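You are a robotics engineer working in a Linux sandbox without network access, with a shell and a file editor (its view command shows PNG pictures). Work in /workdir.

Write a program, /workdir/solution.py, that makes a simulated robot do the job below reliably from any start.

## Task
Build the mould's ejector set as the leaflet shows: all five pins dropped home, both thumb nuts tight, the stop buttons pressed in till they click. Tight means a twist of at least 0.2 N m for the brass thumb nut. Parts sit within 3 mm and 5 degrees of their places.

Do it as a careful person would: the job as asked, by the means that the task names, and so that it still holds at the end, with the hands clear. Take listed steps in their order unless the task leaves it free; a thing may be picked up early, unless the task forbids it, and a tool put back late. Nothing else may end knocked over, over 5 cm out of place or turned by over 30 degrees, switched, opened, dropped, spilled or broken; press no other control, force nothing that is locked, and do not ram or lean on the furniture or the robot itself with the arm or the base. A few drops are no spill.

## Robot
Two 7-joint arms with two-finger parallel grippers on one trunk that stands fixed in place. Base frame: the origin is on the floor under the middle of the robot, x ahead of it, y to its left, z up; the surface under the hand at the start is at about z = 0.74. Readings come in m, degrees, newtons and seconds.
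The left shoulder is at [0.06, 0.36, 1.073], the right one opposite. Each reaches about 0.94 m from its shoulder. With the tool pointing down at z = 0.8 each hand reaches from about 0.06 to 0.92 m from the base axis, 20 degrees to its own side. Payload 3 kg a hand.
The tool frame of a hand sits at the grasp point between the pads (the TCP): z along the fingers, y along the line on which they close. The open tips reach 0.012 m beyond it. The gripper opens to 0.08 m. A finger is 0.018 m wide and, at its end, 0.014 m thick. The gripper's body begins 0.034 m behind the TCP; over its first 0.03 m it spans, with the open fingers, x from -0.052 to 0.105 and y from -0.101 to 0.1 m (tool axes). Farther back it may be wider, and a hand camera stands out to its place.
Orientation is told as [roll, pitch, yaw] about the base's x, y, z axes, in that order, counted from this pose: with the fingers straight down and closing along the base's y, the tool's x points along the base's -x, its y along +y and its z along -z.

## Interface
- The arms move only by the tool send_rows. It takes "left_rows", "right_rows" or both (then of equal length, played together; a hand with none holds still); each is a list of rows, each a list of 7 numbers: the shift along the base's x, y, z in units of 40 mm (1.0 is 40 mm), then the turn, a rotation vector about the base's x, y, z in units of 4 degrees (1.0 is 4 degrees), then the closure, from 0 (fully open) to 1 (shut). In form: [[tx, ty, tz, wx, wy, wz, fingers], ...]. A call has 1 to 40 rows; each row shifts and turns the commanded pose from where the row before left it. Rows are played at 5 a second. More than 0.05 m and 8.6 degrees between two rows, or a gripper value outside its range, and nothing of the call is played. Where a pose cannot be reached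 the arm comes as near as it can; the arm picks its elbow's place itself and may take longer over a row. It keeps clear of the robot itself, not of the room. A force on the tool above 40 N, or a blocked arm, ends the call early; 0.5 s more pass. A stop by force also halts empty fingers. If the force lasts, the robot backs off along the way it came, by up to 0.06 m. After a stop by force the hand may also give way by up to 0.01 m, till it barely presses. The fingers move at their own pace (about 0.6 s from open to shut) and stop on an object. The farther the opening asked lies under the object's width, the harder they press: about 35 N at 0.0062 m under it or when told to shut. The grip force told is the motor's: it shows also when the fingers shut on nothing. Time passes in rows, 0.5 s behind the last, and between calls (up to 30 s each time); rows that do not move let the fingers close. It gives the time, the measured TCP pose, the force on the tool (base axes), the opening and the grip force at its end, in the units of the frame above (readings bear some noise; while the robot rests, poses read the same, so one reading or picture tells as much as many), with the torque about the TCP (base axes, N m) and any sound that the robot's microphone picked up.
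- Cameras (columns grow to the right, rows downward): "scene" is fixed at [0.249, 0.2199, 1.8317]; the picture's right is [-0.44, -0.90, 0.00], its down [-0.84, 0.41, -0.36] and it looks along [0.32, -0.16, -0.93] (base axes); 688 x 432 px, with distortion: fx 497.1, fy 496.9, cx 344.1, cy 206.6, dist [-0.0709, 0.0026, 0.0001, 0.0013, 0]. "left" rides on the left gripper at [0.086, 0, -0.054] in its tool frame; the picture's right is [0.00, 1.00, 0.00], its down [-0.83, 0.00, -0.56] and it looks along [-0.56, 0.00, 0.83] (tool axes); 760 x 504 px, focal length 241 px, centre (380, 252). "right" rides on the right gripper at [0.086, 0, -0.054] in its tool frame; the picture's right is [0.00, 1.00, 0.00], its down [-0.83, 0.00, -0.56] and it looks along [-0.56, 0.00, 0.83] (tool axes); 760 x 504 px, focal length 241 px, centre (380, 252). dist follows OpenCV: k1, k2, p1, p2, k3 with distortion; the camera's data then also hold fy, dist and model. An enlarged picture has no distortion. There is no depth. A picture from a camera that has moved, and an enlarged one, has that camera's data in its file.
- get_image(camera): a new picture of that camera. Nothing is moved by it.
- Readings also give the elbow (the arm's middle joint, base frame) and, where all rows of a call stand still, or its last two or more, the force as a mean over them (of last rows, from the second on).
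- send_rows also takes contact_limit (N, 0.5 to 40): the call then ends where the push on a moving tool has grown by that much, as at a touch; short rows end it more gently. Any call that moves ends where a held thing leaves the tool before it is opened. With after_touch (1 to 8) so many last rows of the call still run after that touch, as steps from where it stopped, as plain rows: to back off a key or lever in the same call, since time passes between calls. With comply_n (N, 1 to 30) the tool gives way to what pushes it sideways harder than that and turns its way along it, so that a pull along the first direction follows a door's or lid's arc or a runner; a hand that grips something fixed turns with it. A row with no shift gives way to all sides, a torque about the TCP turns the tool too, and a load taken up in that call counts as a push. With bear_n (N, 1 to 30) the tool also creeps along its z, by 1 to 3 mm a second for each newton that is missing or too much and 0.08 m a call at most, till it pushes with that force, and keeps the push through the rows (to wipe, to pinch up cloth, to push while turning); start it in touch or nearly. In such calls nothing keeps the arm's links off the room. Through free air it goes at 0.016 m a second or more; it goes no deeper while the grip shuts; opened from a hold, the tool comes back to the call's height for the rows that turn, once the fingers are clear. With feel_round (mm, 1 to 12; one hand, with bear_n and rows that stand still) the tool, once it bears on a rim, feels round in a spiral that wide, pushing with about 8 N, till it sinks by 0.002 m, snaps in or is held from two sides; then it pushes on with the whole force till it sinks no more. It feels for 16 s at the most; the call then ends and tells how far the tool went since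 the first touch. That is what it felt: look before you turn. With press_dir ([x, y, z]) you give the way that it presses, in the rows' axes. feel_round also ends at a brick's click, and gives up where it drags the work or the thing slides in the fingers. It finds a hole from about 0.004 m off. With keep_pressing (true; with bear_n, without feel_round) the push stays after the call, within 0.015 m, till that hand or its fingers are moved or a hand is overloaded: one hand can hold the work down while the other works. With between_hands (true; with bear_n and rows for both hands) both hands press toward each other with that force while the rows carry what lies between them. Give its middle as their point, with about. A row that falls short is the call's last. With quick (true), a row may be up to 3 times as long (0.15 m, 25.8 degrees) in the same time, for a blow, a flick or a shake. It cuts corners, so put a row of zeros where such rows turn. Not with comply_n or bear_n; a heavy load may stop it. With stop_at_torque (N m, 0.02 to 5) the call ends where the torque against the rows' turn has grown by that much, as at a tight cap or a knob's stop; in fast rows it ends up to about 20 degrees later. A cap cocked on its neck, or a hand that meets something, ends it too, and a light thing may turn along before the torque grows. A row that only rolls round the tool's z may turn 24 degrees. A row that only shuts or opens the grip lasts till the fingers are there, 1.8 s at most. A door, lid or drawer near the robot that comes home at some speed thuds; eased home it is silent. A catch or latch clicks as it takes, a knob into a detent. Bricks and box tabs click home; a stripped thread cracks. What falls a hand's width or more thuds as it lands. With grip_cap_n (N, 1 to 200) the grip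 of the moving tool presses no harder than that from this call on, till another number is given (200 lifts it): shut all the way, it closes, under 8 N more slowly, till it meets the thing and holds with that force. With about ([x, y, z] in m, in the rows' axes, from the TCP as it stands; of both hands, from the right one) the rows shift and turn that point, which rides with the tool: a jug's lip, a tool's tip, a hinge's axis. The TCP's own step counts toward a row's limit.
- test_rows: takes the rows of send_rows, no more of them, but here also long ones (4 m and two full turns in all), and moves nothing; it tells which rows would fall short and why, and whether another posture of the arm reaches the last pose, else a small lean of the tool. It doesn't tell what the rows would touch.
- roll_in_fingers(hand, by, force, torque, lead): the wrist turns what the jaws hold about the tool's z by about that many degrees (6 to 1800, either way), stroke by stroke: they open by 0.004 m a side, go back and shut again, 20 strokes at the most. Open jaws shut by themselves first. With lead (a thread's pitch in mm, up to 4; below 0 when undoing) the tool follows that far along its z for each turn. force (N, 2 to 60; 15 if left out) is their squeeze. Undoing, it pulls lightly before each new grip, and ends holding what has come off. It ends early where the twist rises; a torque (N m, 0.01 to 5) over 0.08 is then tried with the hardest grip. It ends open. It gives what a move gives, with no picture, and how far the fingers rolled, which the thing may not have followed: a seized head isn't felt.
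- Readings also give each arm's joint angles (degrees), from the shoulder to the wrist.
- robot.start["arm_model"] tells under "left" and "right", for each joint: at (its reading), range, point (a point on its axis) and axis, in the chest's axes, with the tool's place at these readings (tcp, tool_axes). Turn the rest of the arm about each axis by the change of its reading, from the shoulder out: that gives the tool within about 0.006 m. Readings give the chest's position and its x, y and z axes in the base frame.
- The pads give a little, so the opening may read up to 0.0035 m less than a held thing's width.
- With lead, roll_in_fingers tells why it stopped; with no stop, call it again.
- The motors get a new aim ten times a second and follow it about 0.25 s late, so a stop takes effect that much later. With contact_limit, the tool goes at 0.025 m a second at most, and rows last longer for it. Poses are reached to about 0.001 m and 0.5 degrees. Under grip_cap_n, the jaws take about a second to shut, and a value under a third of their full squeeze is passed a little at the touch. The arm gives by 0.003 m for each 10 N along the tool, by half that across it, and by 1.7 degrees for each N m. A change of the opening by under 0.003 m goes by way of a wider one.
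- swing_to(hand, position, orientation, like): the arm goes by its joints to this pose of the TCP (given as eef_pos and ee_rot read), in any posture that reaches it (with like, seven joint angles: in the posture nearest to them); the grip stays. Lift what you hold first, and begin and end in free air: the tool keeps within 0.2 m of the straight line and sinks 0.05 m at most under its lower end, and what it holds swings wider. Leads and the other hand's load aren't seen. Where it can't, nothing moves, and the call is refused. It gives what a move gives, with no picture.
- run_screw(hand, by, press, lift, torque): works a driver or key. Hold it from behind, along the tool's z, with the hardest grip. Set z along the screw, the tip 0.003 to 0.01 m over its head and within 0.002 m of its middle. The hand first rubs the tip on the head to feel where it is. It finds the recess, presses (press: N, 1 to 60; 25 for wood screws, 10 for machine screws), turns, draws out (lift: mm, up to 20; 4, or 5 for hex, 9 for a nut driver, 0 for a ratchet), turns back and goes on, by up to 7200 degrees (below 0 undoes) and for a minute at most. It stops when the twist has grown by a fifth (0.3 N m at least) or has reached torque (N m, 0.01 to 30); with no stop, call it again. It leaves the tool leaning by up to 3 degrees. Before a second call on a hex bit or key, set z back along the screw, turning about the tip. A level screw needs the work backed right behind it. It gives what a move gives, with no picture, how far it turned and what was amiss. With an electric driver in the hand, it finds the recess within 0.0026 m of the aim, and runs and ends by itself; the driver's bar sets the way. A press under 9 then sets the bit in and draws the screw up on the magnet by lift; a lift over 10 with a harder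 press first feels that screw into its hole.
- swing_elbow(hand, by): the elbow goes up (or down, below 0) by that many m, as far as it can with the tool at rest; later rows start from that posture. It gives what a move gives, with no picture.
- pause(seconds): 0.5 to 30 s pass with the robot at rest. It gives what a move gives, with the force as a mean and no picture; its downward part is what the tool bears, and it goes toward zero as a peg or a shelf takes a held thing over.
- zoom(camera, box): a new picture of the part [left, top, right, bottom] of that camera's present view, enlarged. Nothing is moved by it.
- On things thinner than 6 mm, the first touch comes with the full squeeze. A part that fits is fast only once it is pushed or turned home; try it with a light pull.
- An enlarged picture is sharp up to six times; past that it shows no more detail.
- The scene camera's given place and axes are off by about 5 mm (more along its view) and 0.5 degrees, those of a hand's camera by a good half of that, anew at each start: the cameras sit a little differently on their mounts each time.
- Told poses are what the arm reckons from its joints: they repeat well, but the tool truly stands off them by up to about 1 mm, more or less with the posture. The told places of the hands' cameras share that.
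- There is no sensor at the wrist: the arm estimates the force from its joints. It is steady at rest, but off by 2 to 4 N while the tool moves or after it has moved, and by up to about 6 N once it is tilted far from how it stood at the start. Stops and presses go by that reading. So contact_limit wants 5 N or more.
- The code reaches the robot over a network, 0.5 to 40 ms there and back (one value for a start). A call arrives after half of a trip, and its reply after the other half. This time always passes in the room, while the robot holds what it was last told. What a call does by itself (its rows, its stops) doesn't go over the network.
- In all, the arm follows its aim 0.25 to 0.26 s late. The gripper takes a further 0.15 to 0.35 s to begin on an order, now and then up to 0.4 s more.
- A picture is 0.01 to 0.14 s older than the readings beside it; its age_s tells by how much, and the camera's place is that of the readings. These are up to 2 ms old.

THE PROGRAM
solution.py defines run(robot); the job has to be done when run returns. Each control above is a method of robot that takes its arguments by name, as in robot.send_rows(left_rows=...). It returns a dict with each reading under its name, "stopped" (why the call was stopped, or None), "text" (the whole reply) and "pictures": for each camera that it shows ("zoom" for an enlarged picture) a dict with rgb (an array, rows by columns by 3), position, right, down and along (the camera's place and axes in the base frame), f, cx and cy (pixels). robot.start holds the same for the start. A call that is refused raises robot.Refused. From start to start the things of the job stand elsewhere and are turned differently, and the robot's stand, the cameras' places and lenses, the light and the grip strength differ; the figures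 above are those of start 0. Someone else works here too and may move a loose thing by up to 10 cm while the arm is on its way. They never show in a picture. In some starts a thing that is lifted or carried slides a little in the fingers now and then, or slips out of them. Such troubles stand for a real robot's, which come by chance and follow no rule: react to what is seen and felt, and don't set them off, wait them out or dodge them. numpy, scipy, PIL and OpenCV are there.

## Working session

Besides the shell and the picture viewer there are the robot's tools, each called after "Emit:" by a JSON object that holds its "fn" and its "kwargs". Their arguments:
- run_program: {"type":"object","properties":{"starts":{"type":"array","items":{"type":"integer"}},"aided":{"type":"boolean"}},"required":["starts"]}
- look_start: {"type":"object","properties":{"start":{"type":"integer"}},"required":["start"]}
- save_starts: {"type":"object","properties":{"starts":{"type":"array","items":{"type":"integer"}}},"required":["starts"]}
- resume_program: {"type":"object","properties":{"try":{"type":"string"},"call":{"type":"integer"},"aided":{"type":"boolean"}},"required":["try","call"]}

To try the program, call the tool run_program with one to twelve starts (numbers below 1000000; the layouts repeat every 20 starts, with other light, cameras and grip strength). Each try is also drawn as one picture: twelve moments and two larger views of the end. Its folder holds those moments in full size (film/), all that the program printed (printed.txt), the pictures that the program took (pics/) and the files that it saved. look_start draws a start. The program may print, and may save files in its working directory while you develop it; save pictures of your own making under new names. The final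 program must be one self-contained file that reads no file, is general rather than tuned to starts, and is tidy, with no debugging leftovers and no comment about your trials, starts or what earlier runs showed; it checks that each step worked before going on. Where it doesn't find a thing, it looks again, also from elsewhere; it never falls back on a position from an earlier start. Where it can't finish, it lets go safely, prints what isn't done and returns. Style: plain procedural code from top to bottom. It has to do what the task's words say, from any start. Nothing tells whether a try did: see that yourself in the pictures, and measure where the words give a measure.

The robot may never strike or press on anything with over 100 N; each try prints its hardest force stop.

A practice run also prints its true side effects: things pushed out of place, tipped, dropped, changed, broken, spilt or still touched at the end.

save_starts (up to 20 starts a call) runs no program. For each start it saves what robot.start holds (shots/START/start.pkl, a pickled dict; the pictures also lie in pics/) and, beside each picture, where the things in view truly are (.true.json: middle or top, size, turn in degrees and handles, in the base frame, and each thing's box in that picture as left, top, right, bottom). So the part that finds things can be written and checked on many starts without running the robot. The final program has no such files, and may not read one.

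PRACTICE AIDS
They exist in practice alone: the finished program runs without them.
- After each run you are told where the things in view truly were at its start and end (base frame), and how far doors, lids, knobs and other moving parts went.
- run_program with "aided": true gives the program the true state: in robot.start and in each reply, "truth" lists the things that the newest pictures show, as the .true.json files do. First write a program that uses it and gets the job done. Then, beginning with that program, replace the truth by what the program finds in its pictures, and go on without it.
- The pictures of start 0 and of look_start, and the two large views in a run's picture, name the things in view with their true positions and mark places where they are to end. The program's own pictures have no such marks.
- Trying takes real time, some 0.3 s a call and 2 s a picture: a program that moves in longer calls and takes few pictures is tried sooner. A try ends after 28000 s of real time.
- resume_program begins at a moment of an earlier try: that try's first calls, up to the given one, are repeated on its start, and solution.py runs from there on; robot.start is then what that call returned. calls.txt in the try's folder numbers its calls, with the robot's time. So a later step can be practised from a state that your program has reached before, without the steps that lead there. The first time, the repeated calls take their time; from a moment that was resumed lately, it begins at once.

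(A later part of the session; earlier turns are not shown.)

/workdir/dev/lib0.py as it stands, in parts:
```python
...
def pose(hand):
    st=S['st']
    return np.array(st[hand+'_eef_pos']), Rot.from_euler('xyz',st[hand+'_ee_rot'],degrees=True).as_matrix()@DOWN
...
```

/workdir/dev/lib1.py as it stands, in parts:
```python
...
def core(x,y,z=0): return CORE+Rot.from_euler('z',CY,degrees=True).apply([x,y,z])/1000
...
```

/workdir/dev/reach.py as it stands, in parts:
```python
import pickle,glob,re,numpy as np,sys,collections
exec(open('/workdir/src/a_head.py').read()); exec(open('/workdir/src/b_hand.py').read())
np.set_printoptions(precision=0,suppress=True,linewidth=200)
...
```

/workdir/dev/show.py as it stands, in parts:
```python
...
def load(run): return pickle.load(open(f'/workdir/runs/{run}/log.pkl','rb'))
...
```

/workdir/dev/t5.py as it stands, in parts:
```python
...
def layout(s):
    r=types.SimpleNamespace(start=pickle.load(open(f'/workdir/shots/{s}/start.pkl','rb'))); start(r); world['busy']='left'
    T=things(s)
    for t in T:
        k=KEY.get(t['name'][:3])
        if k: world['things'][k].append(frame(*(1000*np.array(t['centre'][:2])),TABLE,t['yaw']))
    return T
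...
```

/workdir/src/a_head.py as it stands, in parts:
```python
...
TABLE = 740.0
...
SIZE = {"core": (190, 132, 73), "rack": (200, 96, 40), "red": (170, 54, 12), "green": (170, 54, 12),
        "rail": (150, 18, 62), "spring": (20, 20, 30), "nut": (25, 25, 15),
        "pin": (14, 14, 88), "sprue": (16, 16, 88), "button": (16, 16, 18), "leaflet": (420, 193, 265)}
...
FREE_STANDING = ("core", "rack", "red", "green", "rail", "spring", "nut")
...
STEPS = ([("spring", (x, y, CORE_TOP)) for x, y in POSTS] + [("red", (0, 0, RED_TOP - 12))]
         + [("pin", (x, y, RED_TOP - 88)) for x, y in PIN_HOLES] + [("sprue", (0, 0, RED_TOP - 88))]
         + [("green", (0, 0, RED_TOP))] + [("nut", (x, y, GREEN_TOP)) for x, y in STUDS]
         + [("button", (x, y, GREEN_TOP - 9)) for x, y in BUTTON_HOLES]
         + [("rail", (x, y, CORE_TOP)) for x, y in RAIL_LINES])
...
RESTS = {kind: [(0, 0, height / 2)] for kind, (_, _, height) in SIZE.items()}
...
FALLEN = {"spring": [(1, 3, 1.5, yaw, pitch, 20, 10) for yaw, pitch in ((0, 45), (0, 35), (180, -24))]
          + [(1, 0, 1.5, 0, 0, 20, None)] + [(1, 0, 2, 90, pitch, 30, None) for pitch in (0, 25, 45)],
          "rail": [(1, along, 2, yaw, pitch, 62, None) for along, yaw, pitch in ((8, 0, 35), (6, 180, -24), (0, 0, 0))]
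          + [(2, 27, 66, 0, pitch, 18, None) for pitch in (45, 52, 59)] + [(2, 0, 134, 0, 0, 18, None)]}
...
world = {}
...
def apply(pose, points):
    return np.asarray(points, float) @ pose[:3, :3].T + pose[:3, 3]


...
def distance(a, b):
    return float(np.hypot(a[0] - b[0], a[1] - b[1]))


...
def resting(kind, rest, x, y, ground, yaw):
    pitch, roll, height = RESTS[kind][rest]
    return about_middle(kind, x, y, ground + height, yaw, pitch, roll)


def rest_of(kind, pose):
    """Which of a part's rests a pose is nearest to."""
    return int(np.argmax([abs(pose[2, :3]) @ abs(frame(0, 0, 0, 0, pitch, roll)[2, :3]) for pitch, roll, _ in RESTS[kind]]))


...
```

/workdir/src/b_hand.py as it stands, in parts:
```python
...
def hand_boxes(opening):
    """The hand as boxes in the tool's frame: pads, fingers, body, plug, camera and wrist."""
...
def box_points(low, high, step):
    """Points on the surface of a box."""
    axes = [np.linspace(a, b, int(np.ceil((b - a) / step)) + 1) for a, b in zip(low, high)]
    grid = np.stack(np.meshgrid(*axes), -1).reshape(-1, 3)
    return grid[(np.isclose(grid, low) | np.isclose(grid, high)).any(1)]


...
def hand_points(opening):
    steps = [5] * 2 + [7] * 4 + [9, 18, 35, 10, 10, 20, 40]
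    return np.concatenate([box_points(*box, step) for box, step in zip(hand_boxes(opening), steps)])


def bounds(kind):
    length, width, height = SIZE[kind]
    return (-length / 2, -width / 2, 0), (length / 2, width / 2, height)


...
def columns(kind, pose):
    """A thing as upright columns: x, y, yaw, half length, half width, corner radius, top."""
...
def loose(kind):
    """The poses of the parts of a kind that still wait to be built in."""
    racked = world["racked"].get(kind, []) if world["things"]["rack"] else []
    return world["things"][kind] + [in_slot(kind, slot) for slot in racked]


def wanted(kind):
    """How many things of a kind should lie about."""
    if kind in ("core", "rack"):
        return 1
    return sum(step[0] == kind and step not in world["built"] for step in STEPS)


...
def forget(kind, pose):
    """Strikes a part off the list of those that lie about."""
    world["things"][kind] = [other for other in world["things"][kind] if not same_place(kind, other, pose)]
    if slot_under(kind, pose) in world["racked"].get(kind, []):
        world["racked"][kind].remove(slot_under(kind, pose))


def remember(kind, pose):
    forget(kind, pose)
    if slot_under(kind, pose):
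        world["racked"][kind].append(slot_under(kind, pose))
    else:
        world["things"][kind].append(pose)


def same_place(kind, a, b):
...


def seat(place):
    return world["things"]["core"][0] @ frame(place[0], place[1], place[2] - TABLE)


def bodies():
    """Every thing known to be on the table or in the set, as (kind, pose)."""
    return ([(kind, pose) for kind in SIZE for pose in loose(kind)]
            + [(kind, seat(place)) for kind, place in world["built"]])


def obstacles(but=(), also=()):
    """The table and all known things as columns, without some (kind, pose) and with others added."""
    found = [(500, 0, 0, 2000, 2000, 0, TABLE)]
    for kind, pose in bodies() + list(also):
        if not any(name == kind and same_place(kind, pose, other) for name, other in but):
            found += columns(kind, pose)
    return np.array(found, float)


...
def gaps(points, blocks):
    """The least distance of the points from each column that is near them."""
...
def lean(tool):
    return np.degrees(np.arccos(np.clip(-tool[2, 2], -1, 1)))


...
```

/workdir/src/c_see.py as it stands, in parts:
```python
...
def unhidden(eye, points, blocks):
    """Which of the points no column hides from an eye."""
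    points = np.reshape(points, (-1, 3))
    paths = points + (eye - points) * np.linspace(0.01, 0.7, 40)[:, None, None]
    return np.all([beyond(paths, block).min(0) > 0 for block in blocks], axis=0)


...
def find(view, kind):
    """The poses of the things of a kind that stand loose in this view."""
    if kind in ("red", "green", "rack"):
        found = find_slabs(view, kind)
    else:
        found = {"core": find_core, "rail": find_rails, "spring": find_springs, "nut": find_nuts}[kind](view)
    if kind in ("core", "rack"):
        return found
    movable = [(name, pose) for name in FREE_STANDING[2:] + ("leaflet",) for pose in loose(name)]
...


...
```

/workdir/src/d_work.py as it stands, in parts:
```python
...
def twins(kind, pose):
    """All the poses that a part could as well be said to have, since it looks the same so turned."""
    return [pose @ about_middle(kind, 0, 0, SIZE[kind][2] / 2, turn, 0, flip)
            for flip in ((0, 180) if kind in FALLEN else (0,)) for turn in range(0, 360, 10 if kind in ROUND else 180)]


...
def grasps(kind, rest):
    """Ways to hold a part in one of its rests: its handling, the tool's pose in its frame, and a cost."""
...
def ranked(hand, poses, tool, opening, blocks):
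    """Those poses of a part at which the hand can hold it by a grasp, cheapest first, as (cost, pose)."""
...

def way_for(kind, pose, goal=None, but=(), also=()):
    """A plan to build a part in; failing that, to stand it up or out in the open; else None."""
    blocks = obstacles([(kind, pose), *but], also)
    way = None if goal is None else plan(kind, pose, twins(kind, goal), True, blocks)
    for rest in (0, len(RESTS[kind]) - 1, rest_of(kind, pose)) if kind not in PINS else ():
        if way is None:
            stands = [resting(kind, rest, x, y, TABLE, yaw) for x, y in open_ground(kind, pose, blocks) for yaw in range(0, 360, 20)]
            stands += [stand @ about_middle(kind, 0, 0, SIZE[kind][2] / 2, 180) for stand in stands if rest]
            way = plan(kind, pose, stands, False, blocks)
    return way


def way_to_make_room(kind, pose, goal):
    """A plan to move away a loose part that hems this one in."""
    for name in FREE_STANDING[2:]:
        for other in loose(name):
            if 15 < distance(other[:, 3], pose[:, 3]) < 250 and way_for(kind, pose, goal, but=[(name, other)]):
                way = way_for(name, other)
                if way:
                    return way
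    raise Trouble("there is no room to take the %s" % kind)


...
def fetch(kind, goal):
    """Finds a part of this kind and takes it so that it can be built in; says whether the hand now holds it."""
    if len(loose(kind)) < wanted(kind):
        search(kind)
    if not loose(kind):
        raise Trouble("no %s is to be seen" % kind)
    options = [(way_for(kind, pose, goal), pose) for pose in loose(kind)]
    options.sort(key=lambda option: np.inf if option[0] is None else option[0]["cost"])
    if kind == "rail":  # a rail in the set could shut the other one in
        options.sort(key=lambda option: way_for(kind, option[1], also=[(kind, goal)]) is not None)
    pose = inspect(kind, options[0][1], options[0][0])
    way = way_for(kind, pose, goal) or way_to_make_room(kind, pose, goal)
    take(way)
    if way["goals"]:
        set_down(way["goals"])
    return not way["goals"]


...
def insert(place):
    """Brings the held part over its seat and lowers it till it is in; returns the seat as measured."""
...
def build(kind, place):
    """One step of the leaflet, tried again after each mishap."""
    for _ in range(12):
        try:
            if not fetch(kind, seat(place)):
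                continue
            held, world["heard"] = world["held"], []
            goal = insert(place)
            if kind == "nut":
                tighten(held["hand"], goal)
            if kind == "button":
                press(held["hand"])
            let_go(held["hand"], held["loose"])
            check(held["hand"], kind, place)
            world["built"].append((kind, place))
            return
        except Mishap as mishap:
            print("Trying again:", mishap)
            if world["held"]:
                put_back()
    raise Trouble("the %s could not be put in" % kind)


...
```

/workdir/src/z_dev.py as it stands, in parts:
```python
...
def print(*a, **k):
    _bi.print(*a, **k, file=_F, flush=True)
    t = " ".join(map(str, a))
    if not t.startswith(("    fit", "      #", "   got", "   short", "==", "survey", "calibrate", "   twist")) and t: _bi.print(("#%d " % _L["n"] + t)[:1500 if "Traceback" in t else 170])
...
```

```bash
cd /workdir && python3 - <<'E'
s=open('src/d_work.py').read()
s=s.replace('''def way_to_make_room(kind, pose, goal):''','''def shut_in(rail, steps):
    """Whether a loose rail could no longer be taken once these steps are done."""
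    gone = [(kind, pose) for kind in FREE_STANDING[1:] if kind != "rack" for pose in loose(kind)]
    blocks = obstacles(gone) if not steps else np.r_[obstacles(gone), [column for kind, place in steps for column in columns(kind, seat(place))]]
    return not any(ranked(hand, twins("rail", rail), grasp["tool"], grasp["wide"], blocks)
                   for hand in HANDS for grasp in grasps("rail", rest_of("rail", rail)))


def way_to_make_room(kind, pose, goal):''')
s=s.replace('''    gone = [(kind, pose) for kind in FREE_STANDING[1:] if kind != "rack" for pose in loose(kind)]
    blocks = obstacles(gone) if not steps else np.r_[obstacles(gone), [column for kind, place in steps for column in columns(kind, seat(place))]]
''','''    blocks = obstacles(movables(), [(kind, seat(place)) for kind, place in steps])
''')
s=s.replace('''    for name in FREE_STANDING[2:]:
        for other in loose(name):
            if 15 < distance(other[:, 3], pose[:, 3]) < 250 and way_for(kind, pose, goal, but=[(name, other)]):
                way = way_for(name, other)
                if way:
                    return way
''','''    for name, other in movables():
        if 15 < distance(other[:, 3], pose[:, 3]) < 250 and way_for(kind, pose, goal, but=[(name, other)]):
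            way = way_for(name, other)
            if way:
                return way
''')
s=s.replace('def way_for(kind, pose, goal=None, but=(), also=()):','def way_for(kind, pose, goal=None, but=()):').replace('obstacles([(kind, pose), *but], also)','obstacles([(kind, pose), *but])')
s=s.replace('''        options.sort(key=lambda option: way_for(kind, option[1], also=[(kind, goal)]) is not None)''','''        options.sort(key=lambda option: (not shut_in(option[1], STEPS[:-2]), not shut_in(option[1], STEPS)))''')
s=s.replace('''    """Finds a part of this kind and takes it so that it can be built in; says whether the hand now holds it."""''','''    """Finds a part of this kind and takes it to be built in; says whether it holds it, or only had to move something."""''')
s=s.replace('''            if not fetch(kind, seat(place)):
                continue
''','''            if kind == "red" and any(shut_in(rail, STEPS[:-2]) for rail in loose("rail")):
                fetch("rail", None)
                continue
            if not fetch(kind, seat(place)):
                continue
''')
open('src/d_work.py','w').write(s)
s=open('src/b_hand.py').read()
s=s.replace('''def wanted(kind):''','''def movables():
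    """The loose parts that the hands may move about the table, as (kind, pose)."""
    return [(kind, pose) for kind in FREE_STANDING[2:] for pose in loose(kind)]


def wanted(kind):''')
s=s.replace('''    for kind, pose in bodies() + list(also):
        if not any(name == kind and same_place(kind, pose, other) for name, other in but):
            found += columns(kind, pose)
    return np.array(found, float)''','''    for kind, pose in bodies() + list(also):
        if not any(name == kind and same_place(kind, pose, other) for name, other in but):
            found += columns(kind, pose)
    return np.array(found, float)''')
open('src/b_hand.py','w').write(s)
s=open('src/c_see.py').read()
s=s.replace('''    movable = [(name, pose) for name in FREE_STANDING[2:] + ("leaflet",) for pose in loose(name)]
    return [pose for pose in found if unhidden(view["at"], apply(pose, (0, 0, SIZE[kind][2])), obstacles(but=movable)).all()]''','''    fixed = obstacles(but=movables() + [("leaflet", pose) for pose in loose("leaflet")])
    return [pose for pose in found if unhidden(view["at"], apply(pose, (0, 0, SIZE[kind][2])), fixed).all()]''')
open('src/c_see.py','w').write(s)
E
cat > dev/t6.py <<'E'
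"""fallen grasps: self clearance, and feasibility at random places"""
import sys; sys.path.insert(0,'/workdir/dev')
from t5 import *
import copy,collections
snaps=pickle.load(open('/workdir/dev/layouts.pkl','rb'))
for kind in FALLEN:
    for rest in range(1,len(RESTS[kind])):
        for g in grasps(kind,rest):
            P=apply(g['tool'],hand_points(g['width']+3)); lo,hi=map(np.array,bounds(kind))
            d=np.linalg.norm(np.maximum(np.maximum(lo-P,P-hi),0),axis=1); n=len(np.concatenate([box_points(*b,s) for b,s in zip(hand_boxes(g['width']+3)[:6],[5]*2+[7]*4)]))
            t=resting(kind,rest,0,0,0,0)@g['tool']
            print(kind,rest,round(lean(t)),g['width'],'body clearance %.1f'%d[n:].min(),'lowest %.1f'%apply(t,hand_points(g['wide']))[:,2].min())
rng=np.random.default_rng(0)
for s in sorted(snaps):
    layout(s); world['things']=copy.deepcopy(snaps[s]['things'])
    a=[(shut_in(r,STEPS[:-2]),shut_in(r,STEPS)) for r in loose('rail')]
    if any(x or y for x,y in a): print('shut in',s,a)
for kind,n in (('spring',0),('rail',13)):
  C=collections.Counter(); t0=time.time()
  for s in sorted(snaps):
    if s==1: continue
    for k in range(int(sys.argv[1])):
        layout(s); world['things']=copy.deepcopy(snaps[s]['things']); world['built']=STEPS[:n]
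        for kk,_ in STEPS[:n]: world['things'][kk]=[]; world['racked'][kk]=[]
        p0=world['things'][kind].pop(k%2); core=world['things']['core'][0]
        for _ in range(50):
            c=p0[:2,3]+(core[:2,3]-p0[:2,3])*rng.uniform(0,.5)+rng.normal(0,30,2)
            p=resting(kind,1,*c,TABLE,rng.uniform(0,360))
            if gaps(apply(p,box_points(*bounds(kind),8)),obstacles()[1:]).min()>1: break
        seq=[]; remember(kind,p)
        for it in range(5):
            try: w=way_for(kind,p,seat(STEPS[n][1])) or way_to_make_room(kind,p,seat(STEPS[n][1]))
            except Trouble: seq.append('X'); break
            if not w['goals']: seq.append('in'); break
            goal=ranked(w['hand'],w['goals'],w['tool'],w['loose'],obstacles([(w['kind'],w['pose'])]))[0][1]
            mine=w['kind']==kind and same_place(kind,w['pose'],p)
            forget(w['kind'],w['pose']); remember(w['kind'],goal)
            if mine: p=goal
            seq.append('r%d'%rest_of(kind,goal) if mine else 'other')
        C[' '.join(seq)]+=1
  print(kind,C.most_common(),'%.0fs'%(time.time()-t0))
E
python3 dev/t6.py 4
```

```text
spring 1 45 20 body clearance 23.0 lowest 1.5
spring 1 35 20 body clearance 24.5 lowest 1.5
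spring 1 24 20 body clearance 25.9 lowest 1.5
spring 1 0 20 body clearance 27.5 lowest 1.5
spring 1 0 30 body clearance 28.0 lowest 2.0
spring 1 25 30 body clearance 27.0 lowest 2.0
spring 1 45 30 body clearance 24.7 lowest 2.0
rail 1 35 62 body clearance 5.3 lowest 2.0
rail 1 24 62 body clearance 19.2 lowest 2.0
rail 1 0 62 body clearance 30.0 lowest 2.0
rail 2 45 18 body clearance 4.5 lowest 66.0
rail 2 52 18 body clearance 9.2 lowest 66.0
rail 2 59 18 body clearance 13.8 lowest 58.0
rail 2 0 18 body clearance 30.0 lowest 134.0
shut in 18 [(False, False), (True, True)]
spring [('in', 36), ('X', 20), ('r1 in', 19), ('other r1 in', 1)] 117s
rail [('r2 r0 in', 63), ('X', 10), ('r2 r2 r0 in', 2), ('other r2 r0 in', 1)] 18s
```

```bash
cd /workdir; ls; wc -l src/*.py; cat src/a_head.py
```

```text
dev
pics
runs
shots
solution.py
src
src_v1
start0
  149 src/a_head.py
  329 src/b_hand.py
  544 src/c_see.py
  564 src/d_work.py
   86 src/z_dev.py
 1672 total
"""Builds the mould's ejector set: springs, red plate, pins, green plate, nuts, buttons, rails.

Lengths are in millimetres and angles in degrees. A part's frame lies at the middle of its
underside as it stands in the finished set, with x along its length. A hand's pose is
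(x, y, z, yaw, pitch, roll), with the yaw counted on past 180 degrees as the wrist turns.
"""
import functools
import itertools
import re

import cv2
import numpy as np
from scipy.optimize import least_squares
from scipy.spatial.transform import Rotation

TABLE = 740.0
CORE_TOP = TABLE + 73
RED_TOP = CORE_TOP + 42
GREEN_TOP = RED_TOP + 12
POST_TOP = CORE_TOP + 53
STUD_TOP = RED_TOP + 23
RACK_TOP = TABLE + 40
NUT_TURN = 6 * 360.0

# Places on the core plate and on the pin block, in their own frames.
POSTS = [(70, 0), (-70, 0)]
STUDS = [(27, 0), (-27, 0)]
PIN_HOLES = [(40, 17), (40, -17), (-40, 17), (-40, -17)]
BUTTON_HOLES = [(73, -16.5), (-73, 16.5)]
RAIL_LINES = [(0, 55), (0, -55)]
DOWELS = [(55, 55), (-55, 55), (55, -55), (-55, -55)]
RACK_SLOTS = {"pin": [(-75, 25), (-25, 25), (25, 25), (75, 25)],
              "sprue": [(-60, -25)], "button": [(5, -25), (60, -25)]}

# Length, width and height of the things on the table.
SIZE = {"core": (190, 132, 73), "rack": (200, 96, 40), "red": (170, 54, 12), "green": (170, 54, 12),
        "rail": (150, 18, 62), "spring": (20, 20, 30), "nut": (25, 25, 15),
        "pin": (14, 14, 88), "sprue": (16, 16, 88), "button": (16, 16, 18), "leaflet": (420, 193, 265)}
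ROUND = ("spring", "nut", "pin", "sprue", "button")
PINS = ("pin", "sprue")
PAINTED = ("spring", "red", "green")
FREE_STANDING = ("core", "rack", "red", "green", "rail", "spring", "nut")

# The build in the leaflet's order: each part and where its frame ends up on the core plate.
STEPS = ([("spring", (x, y, CORE_TOP)) for x, y in POSTS] + [("red", (0, 0, RED_TOP - 12))]
         + [("pin", (x, y, RED_TOP - 88)) for x, y in PIN_HOLES] + [("sprue", (0, 0, RED_TOP - 88))]
         + [("green", (0, 0, RED_TOP))] + [("nut", (x, y, GREEN_TOP)) for x, y in STUDS]
         + [("button", (x, y, GREEN_TOP - 9)) for x, y in BUTTON_HOLES]
         + [("rail", (x, y, CORE_TOP)) for x, y in RAIL_LINES])

# For each part: height of the grasp point over its frame, width held, opening to pick and to let go,
# the part that it is aimed by, how far over its seat it first meets its guide and is let go,
# and by how much the hand may stop short of that with the part in.
HANDLING = {"spring": dict(height=28, width=20, wide=38, loose=30, guide="core", entry=53, drop=0, slack=12),
            "red": dict(height=29, width=60, wide=78, loose=72, guide="core", entry=23, drop=0, slack=3),
            "pin": dict(height=73.5, width=8, wide=26, loose=22, guide="red", entry=88, drop=30, slack=5),
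            "sprue": dict(height=73.5, width=10, wide=28, loose=23, guide="red", entry=88, drop=30, slack=5),
            "green": dict(height=15, width=54, wide=76, loose=66, guide="red", entry=23, drop=0, slack=3),
            "nut": dict(height=17, width=25, wide=42, loose=36, guide="green", entry=11, drop=6, slack=2.5),
            "button": dict(height=23.5, width=16, wide=32, loose=26, guide="green", entry=9, drop=0, slack=6),
            "rail": dict(height=61, width=18, wide=40, loose=25, guide="core", entry=14, drop=0, slack=3)}

# The ways in which a thing may rest on something flat, upright first: pitch, roll, height of its middle.
RESTS = {kind: [(0, 0, height / 2)] for kind, (_, _, height) in SIZE.items()}
RESTS["spring"] += [(90, 0, 10)]
RESTS["rail"] += [(0, 90, 9), (90, 0, 75)]

# Ways to take a part that has fallen over: its rest; how far from its middle and, with the fingertips,
# over the ground the hand goes; the hand's yaw and pitch; the width held; and how far over its seat
# the part is then let go (None: it can only be set down again).
FALLEN = {"spring": [(1, 3, 1.5, yaw, pitch, 20, 10) for yaw, pitch in ((0, 45), (0, 35), (180, -24))]
          + [(1, 0, 1.5, 0, 0, 20, None)] + [(1, 0, 2, 90, pitch, 30, None) for pitch in (0, 25, 45)],
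          "rail": [(1, along, 2, yaw, pitch, 62, None) for along, yaw, pitch in ((8, 0, 35), (6, 180, -24), (0, 0, 0))]
          + [(2, 27, 66, 0, pitch, 18, None) for pitch in (45, 52, 59)] + [(2, 0, 134, 0, 0, 18, None)]}

HANDS = ("left", "right")
SIDE = {"left": 1, "right": -1}
DOWN = np.diag([-1.0, 1.0, -1.0, 1.0])
CAMERA_AT = np.array([86.0, 0.0, -54.0])
CAMERA_AXES = np.array([[0, 1, 0], [-0.8266, 0, -0.5628], [-0.5628, 0, 0.8266]])
LENS = {"f": 241.0, "cx": 380.0, "cy": 252.0}

world = {}


class Trouble(Exception):
    """A step cannot be finished."""


class Mishap(Exception):
    """One attempt at a step failed; it can be tried again."""


# ---------------------------------------------------------------- frames

def frame(x, y, z, yaw=0.0, pitch=0.0, roll=0.0):
    out = np.eye(4)
    out[:3, :3] = Rotation.from_euler("xyz", [roll, pitch, yaw], degrees=True).as_matrix()
    out[:3, 3] = x, y, z
    return out


def apply(pose, points):
    return np.asarray(points, float) @ pose[:3, :3].T + pose[:3, 3]


def inverse(pose):
    return np.linalg.inv(pose)


def heading(pose):
    return np.degrees(np.arctan2(pose[1, 0], pose[0, 0]))


def wrap(angle, period=360.0):
    return (angle + period / 2) % period - period / 2


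def distance(a, b):
    return float(np.hypot(a[0] - b[0], a[1] - b[1]))


def corners(low, high):
    return np.array(list(itertools.product(*zip(low, high))), float)


def middle_of(kind, pose):
    return apply(pose, (0, 0, SIZE[kind][2] / 2))


def about_middle(kind, x, y, z, yaw=0.0, pitch=0.0, roll=0.0):
    """The pose of a part that has its middle at x, y, z."""
    return frame(x, y, z, yaw, pitch, roll) @ frame(0, 0, -SIZE[kind][2] / 2)


def resting(kind, rest, x, y, ground, yaw):
    pitch, roll, height = RESTS[kind][rest]
    return about_middle(kind, x, y, ground + height, yaw, pitch, roll)


def rest_of(kind, pose):
    """Which of a part's rests a pose is nearest to."""
    return int(np.argmax([abs(pose[2, :3]) @ abs(frame(0, 0, 0, 0, pitch, roll)[2, :3]) for pitch, roll, _ in RESTS[kind]]))


def upright(pose):
    return pose[2, 2] > 0.9995
```

```bash
cd /workdir; cat src/b_hand.py
```

```text
# ---------------------------------------------------------------- the hand and what is in its way

def hand_boxes(opening):
    """The hand as boxes in the tool's frame: pads, fingers, body, plug, camera and wrist."""
    half = opening / 2
    fingers = [(9, 14, -5, 12), (10.5, 19, -13, -5), (10.5, 25, -34, -13)]
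    boxes = [((-x, min(s * half, s * (half + y)), z0), (x, max(s * half, s * (half + y)), z1))
             for x, y, z0, z1 in fingers for s in (-1, 1)]
    return boxes + [((-22, -103, -50), (22, 103, -34)), ((-27, -103, -70), (27, 103, -50)),
                    ((-32, -103, -125), (32, 103, -70)), ((-52, -18, -82), (-27, 18, -44)),
                    ((72, -16, -84), (112, 16, -46)), ((27, -16, -100), (72, 16, -60)),
                    ((-55, -55, -290), (55, 55, -105))]


def box_points(low, high, step):
    """Points on the surface of a box."""
    axes = [np.linspace(a, b, int(np.ceil((b - a) / step)) + 1) for a, b in zip(low, high)]
    grid = np.stack(np.meshgrid(*axes), -1).reshape(-1, 3)
    return grid[(np.isclose(grid, low) | np.isclose(grid, high)).any(1)]


@functools.lru_cache(maxsize=64)
def hand_points(opening):
    steps = [5] * 2 + [7] * 4 + [9, 18, 35, 10, 10, 20, 40]
    return np.concatenate([box_points(*box, step) for box, step in zip(hand_boxes(opening), steps)])


def bounds(kind):
    length, width, height = SIZE[kind]
    return (-length / 2, -width / 2, 0), (length / 2, width / 2, height)


def around(kind, pose, margin=0):
    """The corners of a thing's box, grown sideways by a margin."""
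    low, high = bounds(kind)
    return apply(pose, corners(np.subtract(low, (margin, margin, 0)), np.add(high, (margin, margin, 0))))


def summit(kind, pose):
    return around(kind, pose)[:, 2].max() + (STUD_TOP - RED_TOP if kind == "red" else 0)


def columns(kind, pose):
    """A thing as upright columns: x, y, yaw, half length, half width, corner radius, top."""
    length, width, height = SIZE[kind]
    if not upright(pose):
        middle, (a, b), yaw = cv2.minAreaRect(around(kind, pose)[:, :2].astype(np.float32))
        return [(*middle, yaw, a / 2, b / 2, 0, summit(kind, pose))]
    parts = [(0, 0, 0, 0, length / 2, height) if kind in ROUND else (0, 0, length / 2, width / 2, 0, height)]
    if kind == "leaflet":
        parts = [(0, 0, 214, 102 * (1 - k / 10), 0, 27 * (k + 1)) for k in range(10)]
    if kind == "core":
        parts += [(x, y, 0, 0, 5, POST_TOP - TABLE) for x, y in POSTS] + [(x, y, 0, 0, 4, 87) for x, y in DOWELS]
    if kind == "red":
        parts += [(x, y, 0, 0, 3, 35) for x, y in STUDS]
    return [(*apply(pose, (x, y, 0))[:2], heading(pose), a, b, r, pose[2, 3] + top) for x, y, a, b, r, top in parts]


def in_slot(kind, slot):
    return world["things"]["rack"][0] @ frame(*slot, 31 if kind == "button" else 6)


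def loose(kind):
    """The poses of the parts of a kind that still wait to be built in."""
    racked = world["racked"].get(kind, []) if world["things"]["rack"] else []
    return world["things"][kind] + [in_slot(kind, slot) for slot in racked]


def movables():
    """The loose parts that the hands may move about the table, as (kind, pose)."""
    return [(kind, pose) for kind in FREE_STANDING[2:] for pose in loose(kind)]


def wanted(kind):
    """How many things of a kind should lie about."""
    if kind in ("core", "rack"):
        return 1
    return sum(step[0] == kind and step not in world["built"] for step in STEPS)


def slot_under(kind, pose):
    """The slot of the pin block that a part stands in, if any."""
    slots = RACK_SLOTS.get(kind, []) if world["things"]["rack"] and upright(pose) else []
    return next((slot for slot in slots if distance(in_slot(kind, slot)[:, 3], pose[:, 3]) < 5), None)


def forget(kind, pose):
    """Strikes a part off the list of those that lie about."""
    world["things"][kind] = [other for other in world["things"][kind] if not same_place(kind, other, pose)]
    if slot_under(kind, pose) in world["racked"].get(kind, []):
        world["racked"][kind].remove(slot_under(kind, pose))


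def remember(kind, pose):
    forget(kind, pose)
    if slot_under(kind, pose):
        world["racked"][kind].append(slot_under(kind, pose))
    else:
        world["things"][kind].append(pose)


def same_place(kind, a, b):
    return np.linalg.norm(middle_of(kind, a) - middle_of(kind, b)) < 15


def seat(place):
    return world["things"]["core"][0] @ frame(place[0], place[1], place[2] - TABLE)


def bodies():
    """Every thing known to be on the table or in the set, as (kind, pose)."""
    return ([(kind, pose) for kind in SIZE for pose in loose(kind)]
            + [(kind, seat(place)) for kind, place in world["built"]])


def obstacles(but=(), also=()):
    """The table and all known things as columns, without some (kind, pose) and with others added."""
    found = [(500, 0, 0, 2000, 2000, 0, TABLE)]
    for kind, pose in bodies() + list(also):
        if not any(name == kind and same_place(kind, pose, other) for name, other in but):
            found += columns(kind, pose)
    return np.array(found, float)


def beyond(points, block):
    """How far each point is from a column; below zero inside it."""
    x, y, yaw, a, b, radius, top = block
    cos, sin = np.cos(np.radians(yaw)), np.sin(np.radians(yaw))
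    dx, dy, over = points[..., 0] - x, points[..., 1] - y, points[..., 2] - top
    u, v = abs(dx * cos + dy * sin) - a, abs(dy * cos - dx * sin) - b
    side = np.hypot(np.maximum(u, 0), np.maximum(v, 0)) + np.minimum(np.maximum(u, v), 0) - radius
    return np.hypot(np.maximum(side, 0), np.maximum(over, 0)) + np.minimum(np.maximum(side, over), 0)


def gaps(points, blocks):
    """The least distance of the points from each column that is near them."""
    result = np.full(len(blocks), 99.0)
    reach = np.hypot(blocks[:, 3], blocks[:, 4]) + blocks[:, 5] + 30
    low, high = points.min(0), points.max(0)
    near = ((blocks[:, :2] > low[:2] - reach[:, None]) & (blocks[:, :2] < high[:2] + reach[:, None])).all(1)
    for i in np.flatnonzero(near & (blocks[:, 6] > low[2] - 30)):
        result[i] = beyond(points[points[:, 2] < blocks[i, 6] + 30], blocks[i]).min()
    return result


def ground_at(point, blocks):
    """The height of the highest column under a point."""
    return blocks[gaps(np.array([[point[0], point[1], TABLE - 1]]), blocks) < 0, 6].max()


def middle_yaw(hand, point):
    """The yaw at which the last wrist joint is in the middle of its range."""
    return np.degrees(np.arctan2(point[1] - 360 * SIDE[hand], point[0] - 60)) - 45 * SIDE[hand]


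def pose_of(hand, tool):
    roll, pitch, yaw = Rotation.from_matrix((tool @ DOWN)[:3, :3]).as_euler("xyz", degrees=True)
    middle = middle_yaw(hand, tool[:3, 3])
    return np.array([*tool[:3, 3], middle + wrap(yaw - middle), pitch, roll])


def tool_of(pose):
    return frame(*pose) @ DOWN


def lean(tool):
    return np.degrees(np.arccos(np.clip(-tool[2, 2], -1, 1)))


def strain(hand, tool):
    """A cost for how near the arm comes to the end of its reach, its fold or its wrist's turn."""
    wrist = apply(tool, (0, 0, -207)) - (60, 360 * SIDE[hand], 1073)
    along = wrist @ tool[:3, 2]
    stretch = np.hypot(np.sqrt(max(wrist @ wrist - along ** 2, 0)) - 88, along)
    twist = abs(pose_of(hand, tool)[3] - middle_yaw(hand, tool[:3, 3]))
    fold = np.hypot(wrist[0], wrist[1]) - 88 * abs(tool[2, 2])
    if stretch > 716 or twist > 145 or fold < 195:
        return np.inf
    return (max(stretch - 660, 0) / 15) ** 2 + (max(twist - 100, 0) / 15) ** 2 + (max(230 - fold, 0) / 8) ** 2


def pose_cost(hand, tool, points, blocks):
    """A cost for a pose of the hand: infinite if it cannot be taken, small if there is room all round."""
    cost = strain(hand, tool) if lean(tool) < 70 else np.inf
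    if cost == np.inf:
        return cost
    room = gaps(apply(tool, points), blocks)
    failures = sum(name == hand and distance(tool[:, 3], other[:, 3]) < 20 and np.trace(tool[:3, :3].T @ other[:3, :3]) > 2.85
                   for name, other in world["failed"])
    return np.inf if room.min() < 1 else cost + lean(tool) / 5 + 25 * failures + (np.maximum(14 - room[1:], 0) ** 2).sum() / 6


# ---------------------------------------------------------------- moving

def tool_now(hand):
    reading = world["reading"]
    roll, pitch, yaw = reading[hand + "_ee_rot"]
    return tool_of([*(1000 * np.array(reading[hand + "_eef_pos"])), yaw, pitch, roll])


def pose_now(hand):
    return pose_of(hand, tool_now(hand))


def opening_now(hand):
    return 1000 * world["reading"][hand + "_width"]


def rows_along(hand, poses, step, turn):
    """Rows that lead through the poses in straight lines, with a short rest at each."""
    rows, closure = [], world["closure"][hand]
    for a, b in zip(poses, poses[1:]):
        count = int(np.ceil(max(np.linalg.norm(b[:3] - a[:3]) / step, abs(b[3:] - a[3:]).sum() / turn, 1e-3)))
        tools = [tool_of(a + (b - a) * k / count) for k in range(count + 1)]
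        for last, tool in zip(tools, tools[1:]):
            spin = Rotation.from_matrix(tool[:3, :3] @ last[:3, :3].T).as_rotvec(degrees=True)
            rows.append([*((tool[:3, 3] - last[:3, 3]) / 40).tolist(), *(spin / 4).tolist(), closure])
        rows.append([0.0] * 6 + [closure])
    return rows


def play(hand, rows, **options):
    """Sends rows; says whether they ran to their end. A part that leaves the fingers is a mishap."""
    for first in range(0, len(rows), 40):
        before = tool_now(hand)[:3, 3]
        reply = world["robot"].send_rows(**{hand + "_rows": rows[first:first + 40]}, **options)
        world["reading"] = reply
        world["heard"] += re.findall(r"snap|click|pop", " ".join(re.findall(r"heard:.*", reply["text"])))
        held = world["held"]
        if held and held["hand"] == hand and ("left the tool" in reply["text"] or opening_now(hand) < held["width"] - 4):
            world["held"], world["lost_at"] = None, (tool_now(hand)[:3, 3] + before) / 2
            raise Mishap("the %s slipped out of the fingers" % held["kind"])
        if reply["stopped"]:
            return False
    return True


def stay(hand, count, **options):
    return play(hand, [[0.0] * 6 + [world["closure"][hand]]] * count, **options)


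def glide(hand, *poses, step=36, turn=8, **options):
    return play(hand, rows_along(hand, [pose_now(hand), *poses], step, turn), **options)


def raised(pose, z):
    return np.array([pose[0], pose[1], z, *pose[3:]])


def set_opening(hand, opening):
    world["closure"][hand] = float(np.clip(1 - opening / 80, 0, 1))
    stay(hand, 2)


def settle(hand, pose, tip=(0, 0, 0), within=0.3):
    """Nudges the hand until a point that rides with it is where this pose puts it."""
    for _ in range(5):
        now = pose_now(hand)
        miss = apply(tool_of(pose), tip) - apply(tool_now(hand), tip)
        if np.hypot(miss[0], miss[1]) < within:
            break
        glide(hand, now + [*(0.7 * miss), *(0.5 * (pose - now)[3:] * (abs(pose - now)[3:] > 0.3))])


def carried_points(hand):
    points = hand_points(round(max(opening_now(hand), 80 * (1 - world["closure"][hand]))))
    held = world["held"]
    if held and held["hand"] == hand:
        points = np.r_[points, apply(held["grip"], box_points(*bounds(held["kind"]), 9))]
    return points


def route(hand, start, goal):
    """Poses that lead up, across over everything in the way, and down to the goal."""
    points, blocks = carried_points(hand), obstacles()
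    if distance(start, goal) > 120:
        blocks[0, 6] += SIZE["rail"][2]  # a loose part may have been put in the way
    count = int(max(distance(start, goal) / 15, abs(goal - start)[3:].sum() / 8)) + 2
    need = np.minimum(14, 4 + np.minimum(np.arange(count), np.arange(count)[::-1]) * 4)
    for z in np.arange(min(start[2], goal[2]), 1300, 15):
        up, over_goal = raised(start, max(z, start[2])), raised(goal, max(z, goal[2]))
        across = np.linspace(up, over_goal, count)
        if all(gaps(apply(tool_of(pose), points), blocks).min() >= least for pose, least in zip(across, need)):
            break
    return [up] * int(z > start[2]) + [over_goal] * int(z > goal[2]) + [goal]


def clear_of_all(hand, pose):
    """The pose, raised till the hand and what it holds have room."""
    points, blocks = carried_points(hand), obstacles()
    while gaps(apply(tool_of(pose), points), blocks).min() < 10:
        pose = raised(pose, pose[2] + 5)
    return pose


def park(hand):
    goal = np.array([430, 520 * SIDE[hand], 1080, 0, 0, 0], float)
    glide(hand, *route(hand, pose_now(hand), goal))


def change_to(hand):
    """Gets the other hand out of this one's way."""
    if world["busy"] != hand:
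        park(world["busy"])
        world["busy"] = hand


def head_for(hand, goal):
    """Takes a hand through free air toward a pose; says whether it got there."""
    change_to(hand)
    glide(hand, *route(hand, pose_now(hand), goal))
    miss = abs(pose_now(hand) - goal)
    return miss[:3].max() < 4 and miss[3:].max() < 2


def travel(hand, goal):
    if not (head_for(hand, goal) or head_for(hand, goal)):
        world["failed"].append((hand, tool_of(goal)))
        raise Mishap("the %s hand did not get to its place" % hand)


def in_reach(hand, tool):
    """Asks the robot whether the hand can go from where it is to over this pose and down to it."""
    change_to(hand)
    pose = pose_of(hand, tool)
    rows = [row for row in rows_along(hand, [pose_now(hand), raised(pose, pose[2] + 70), pose], 150, 30) if any(row[:6])]
    return "fall short" not in world["robot"].test_rows(**{hand + "_rows": rows})["text"]
```

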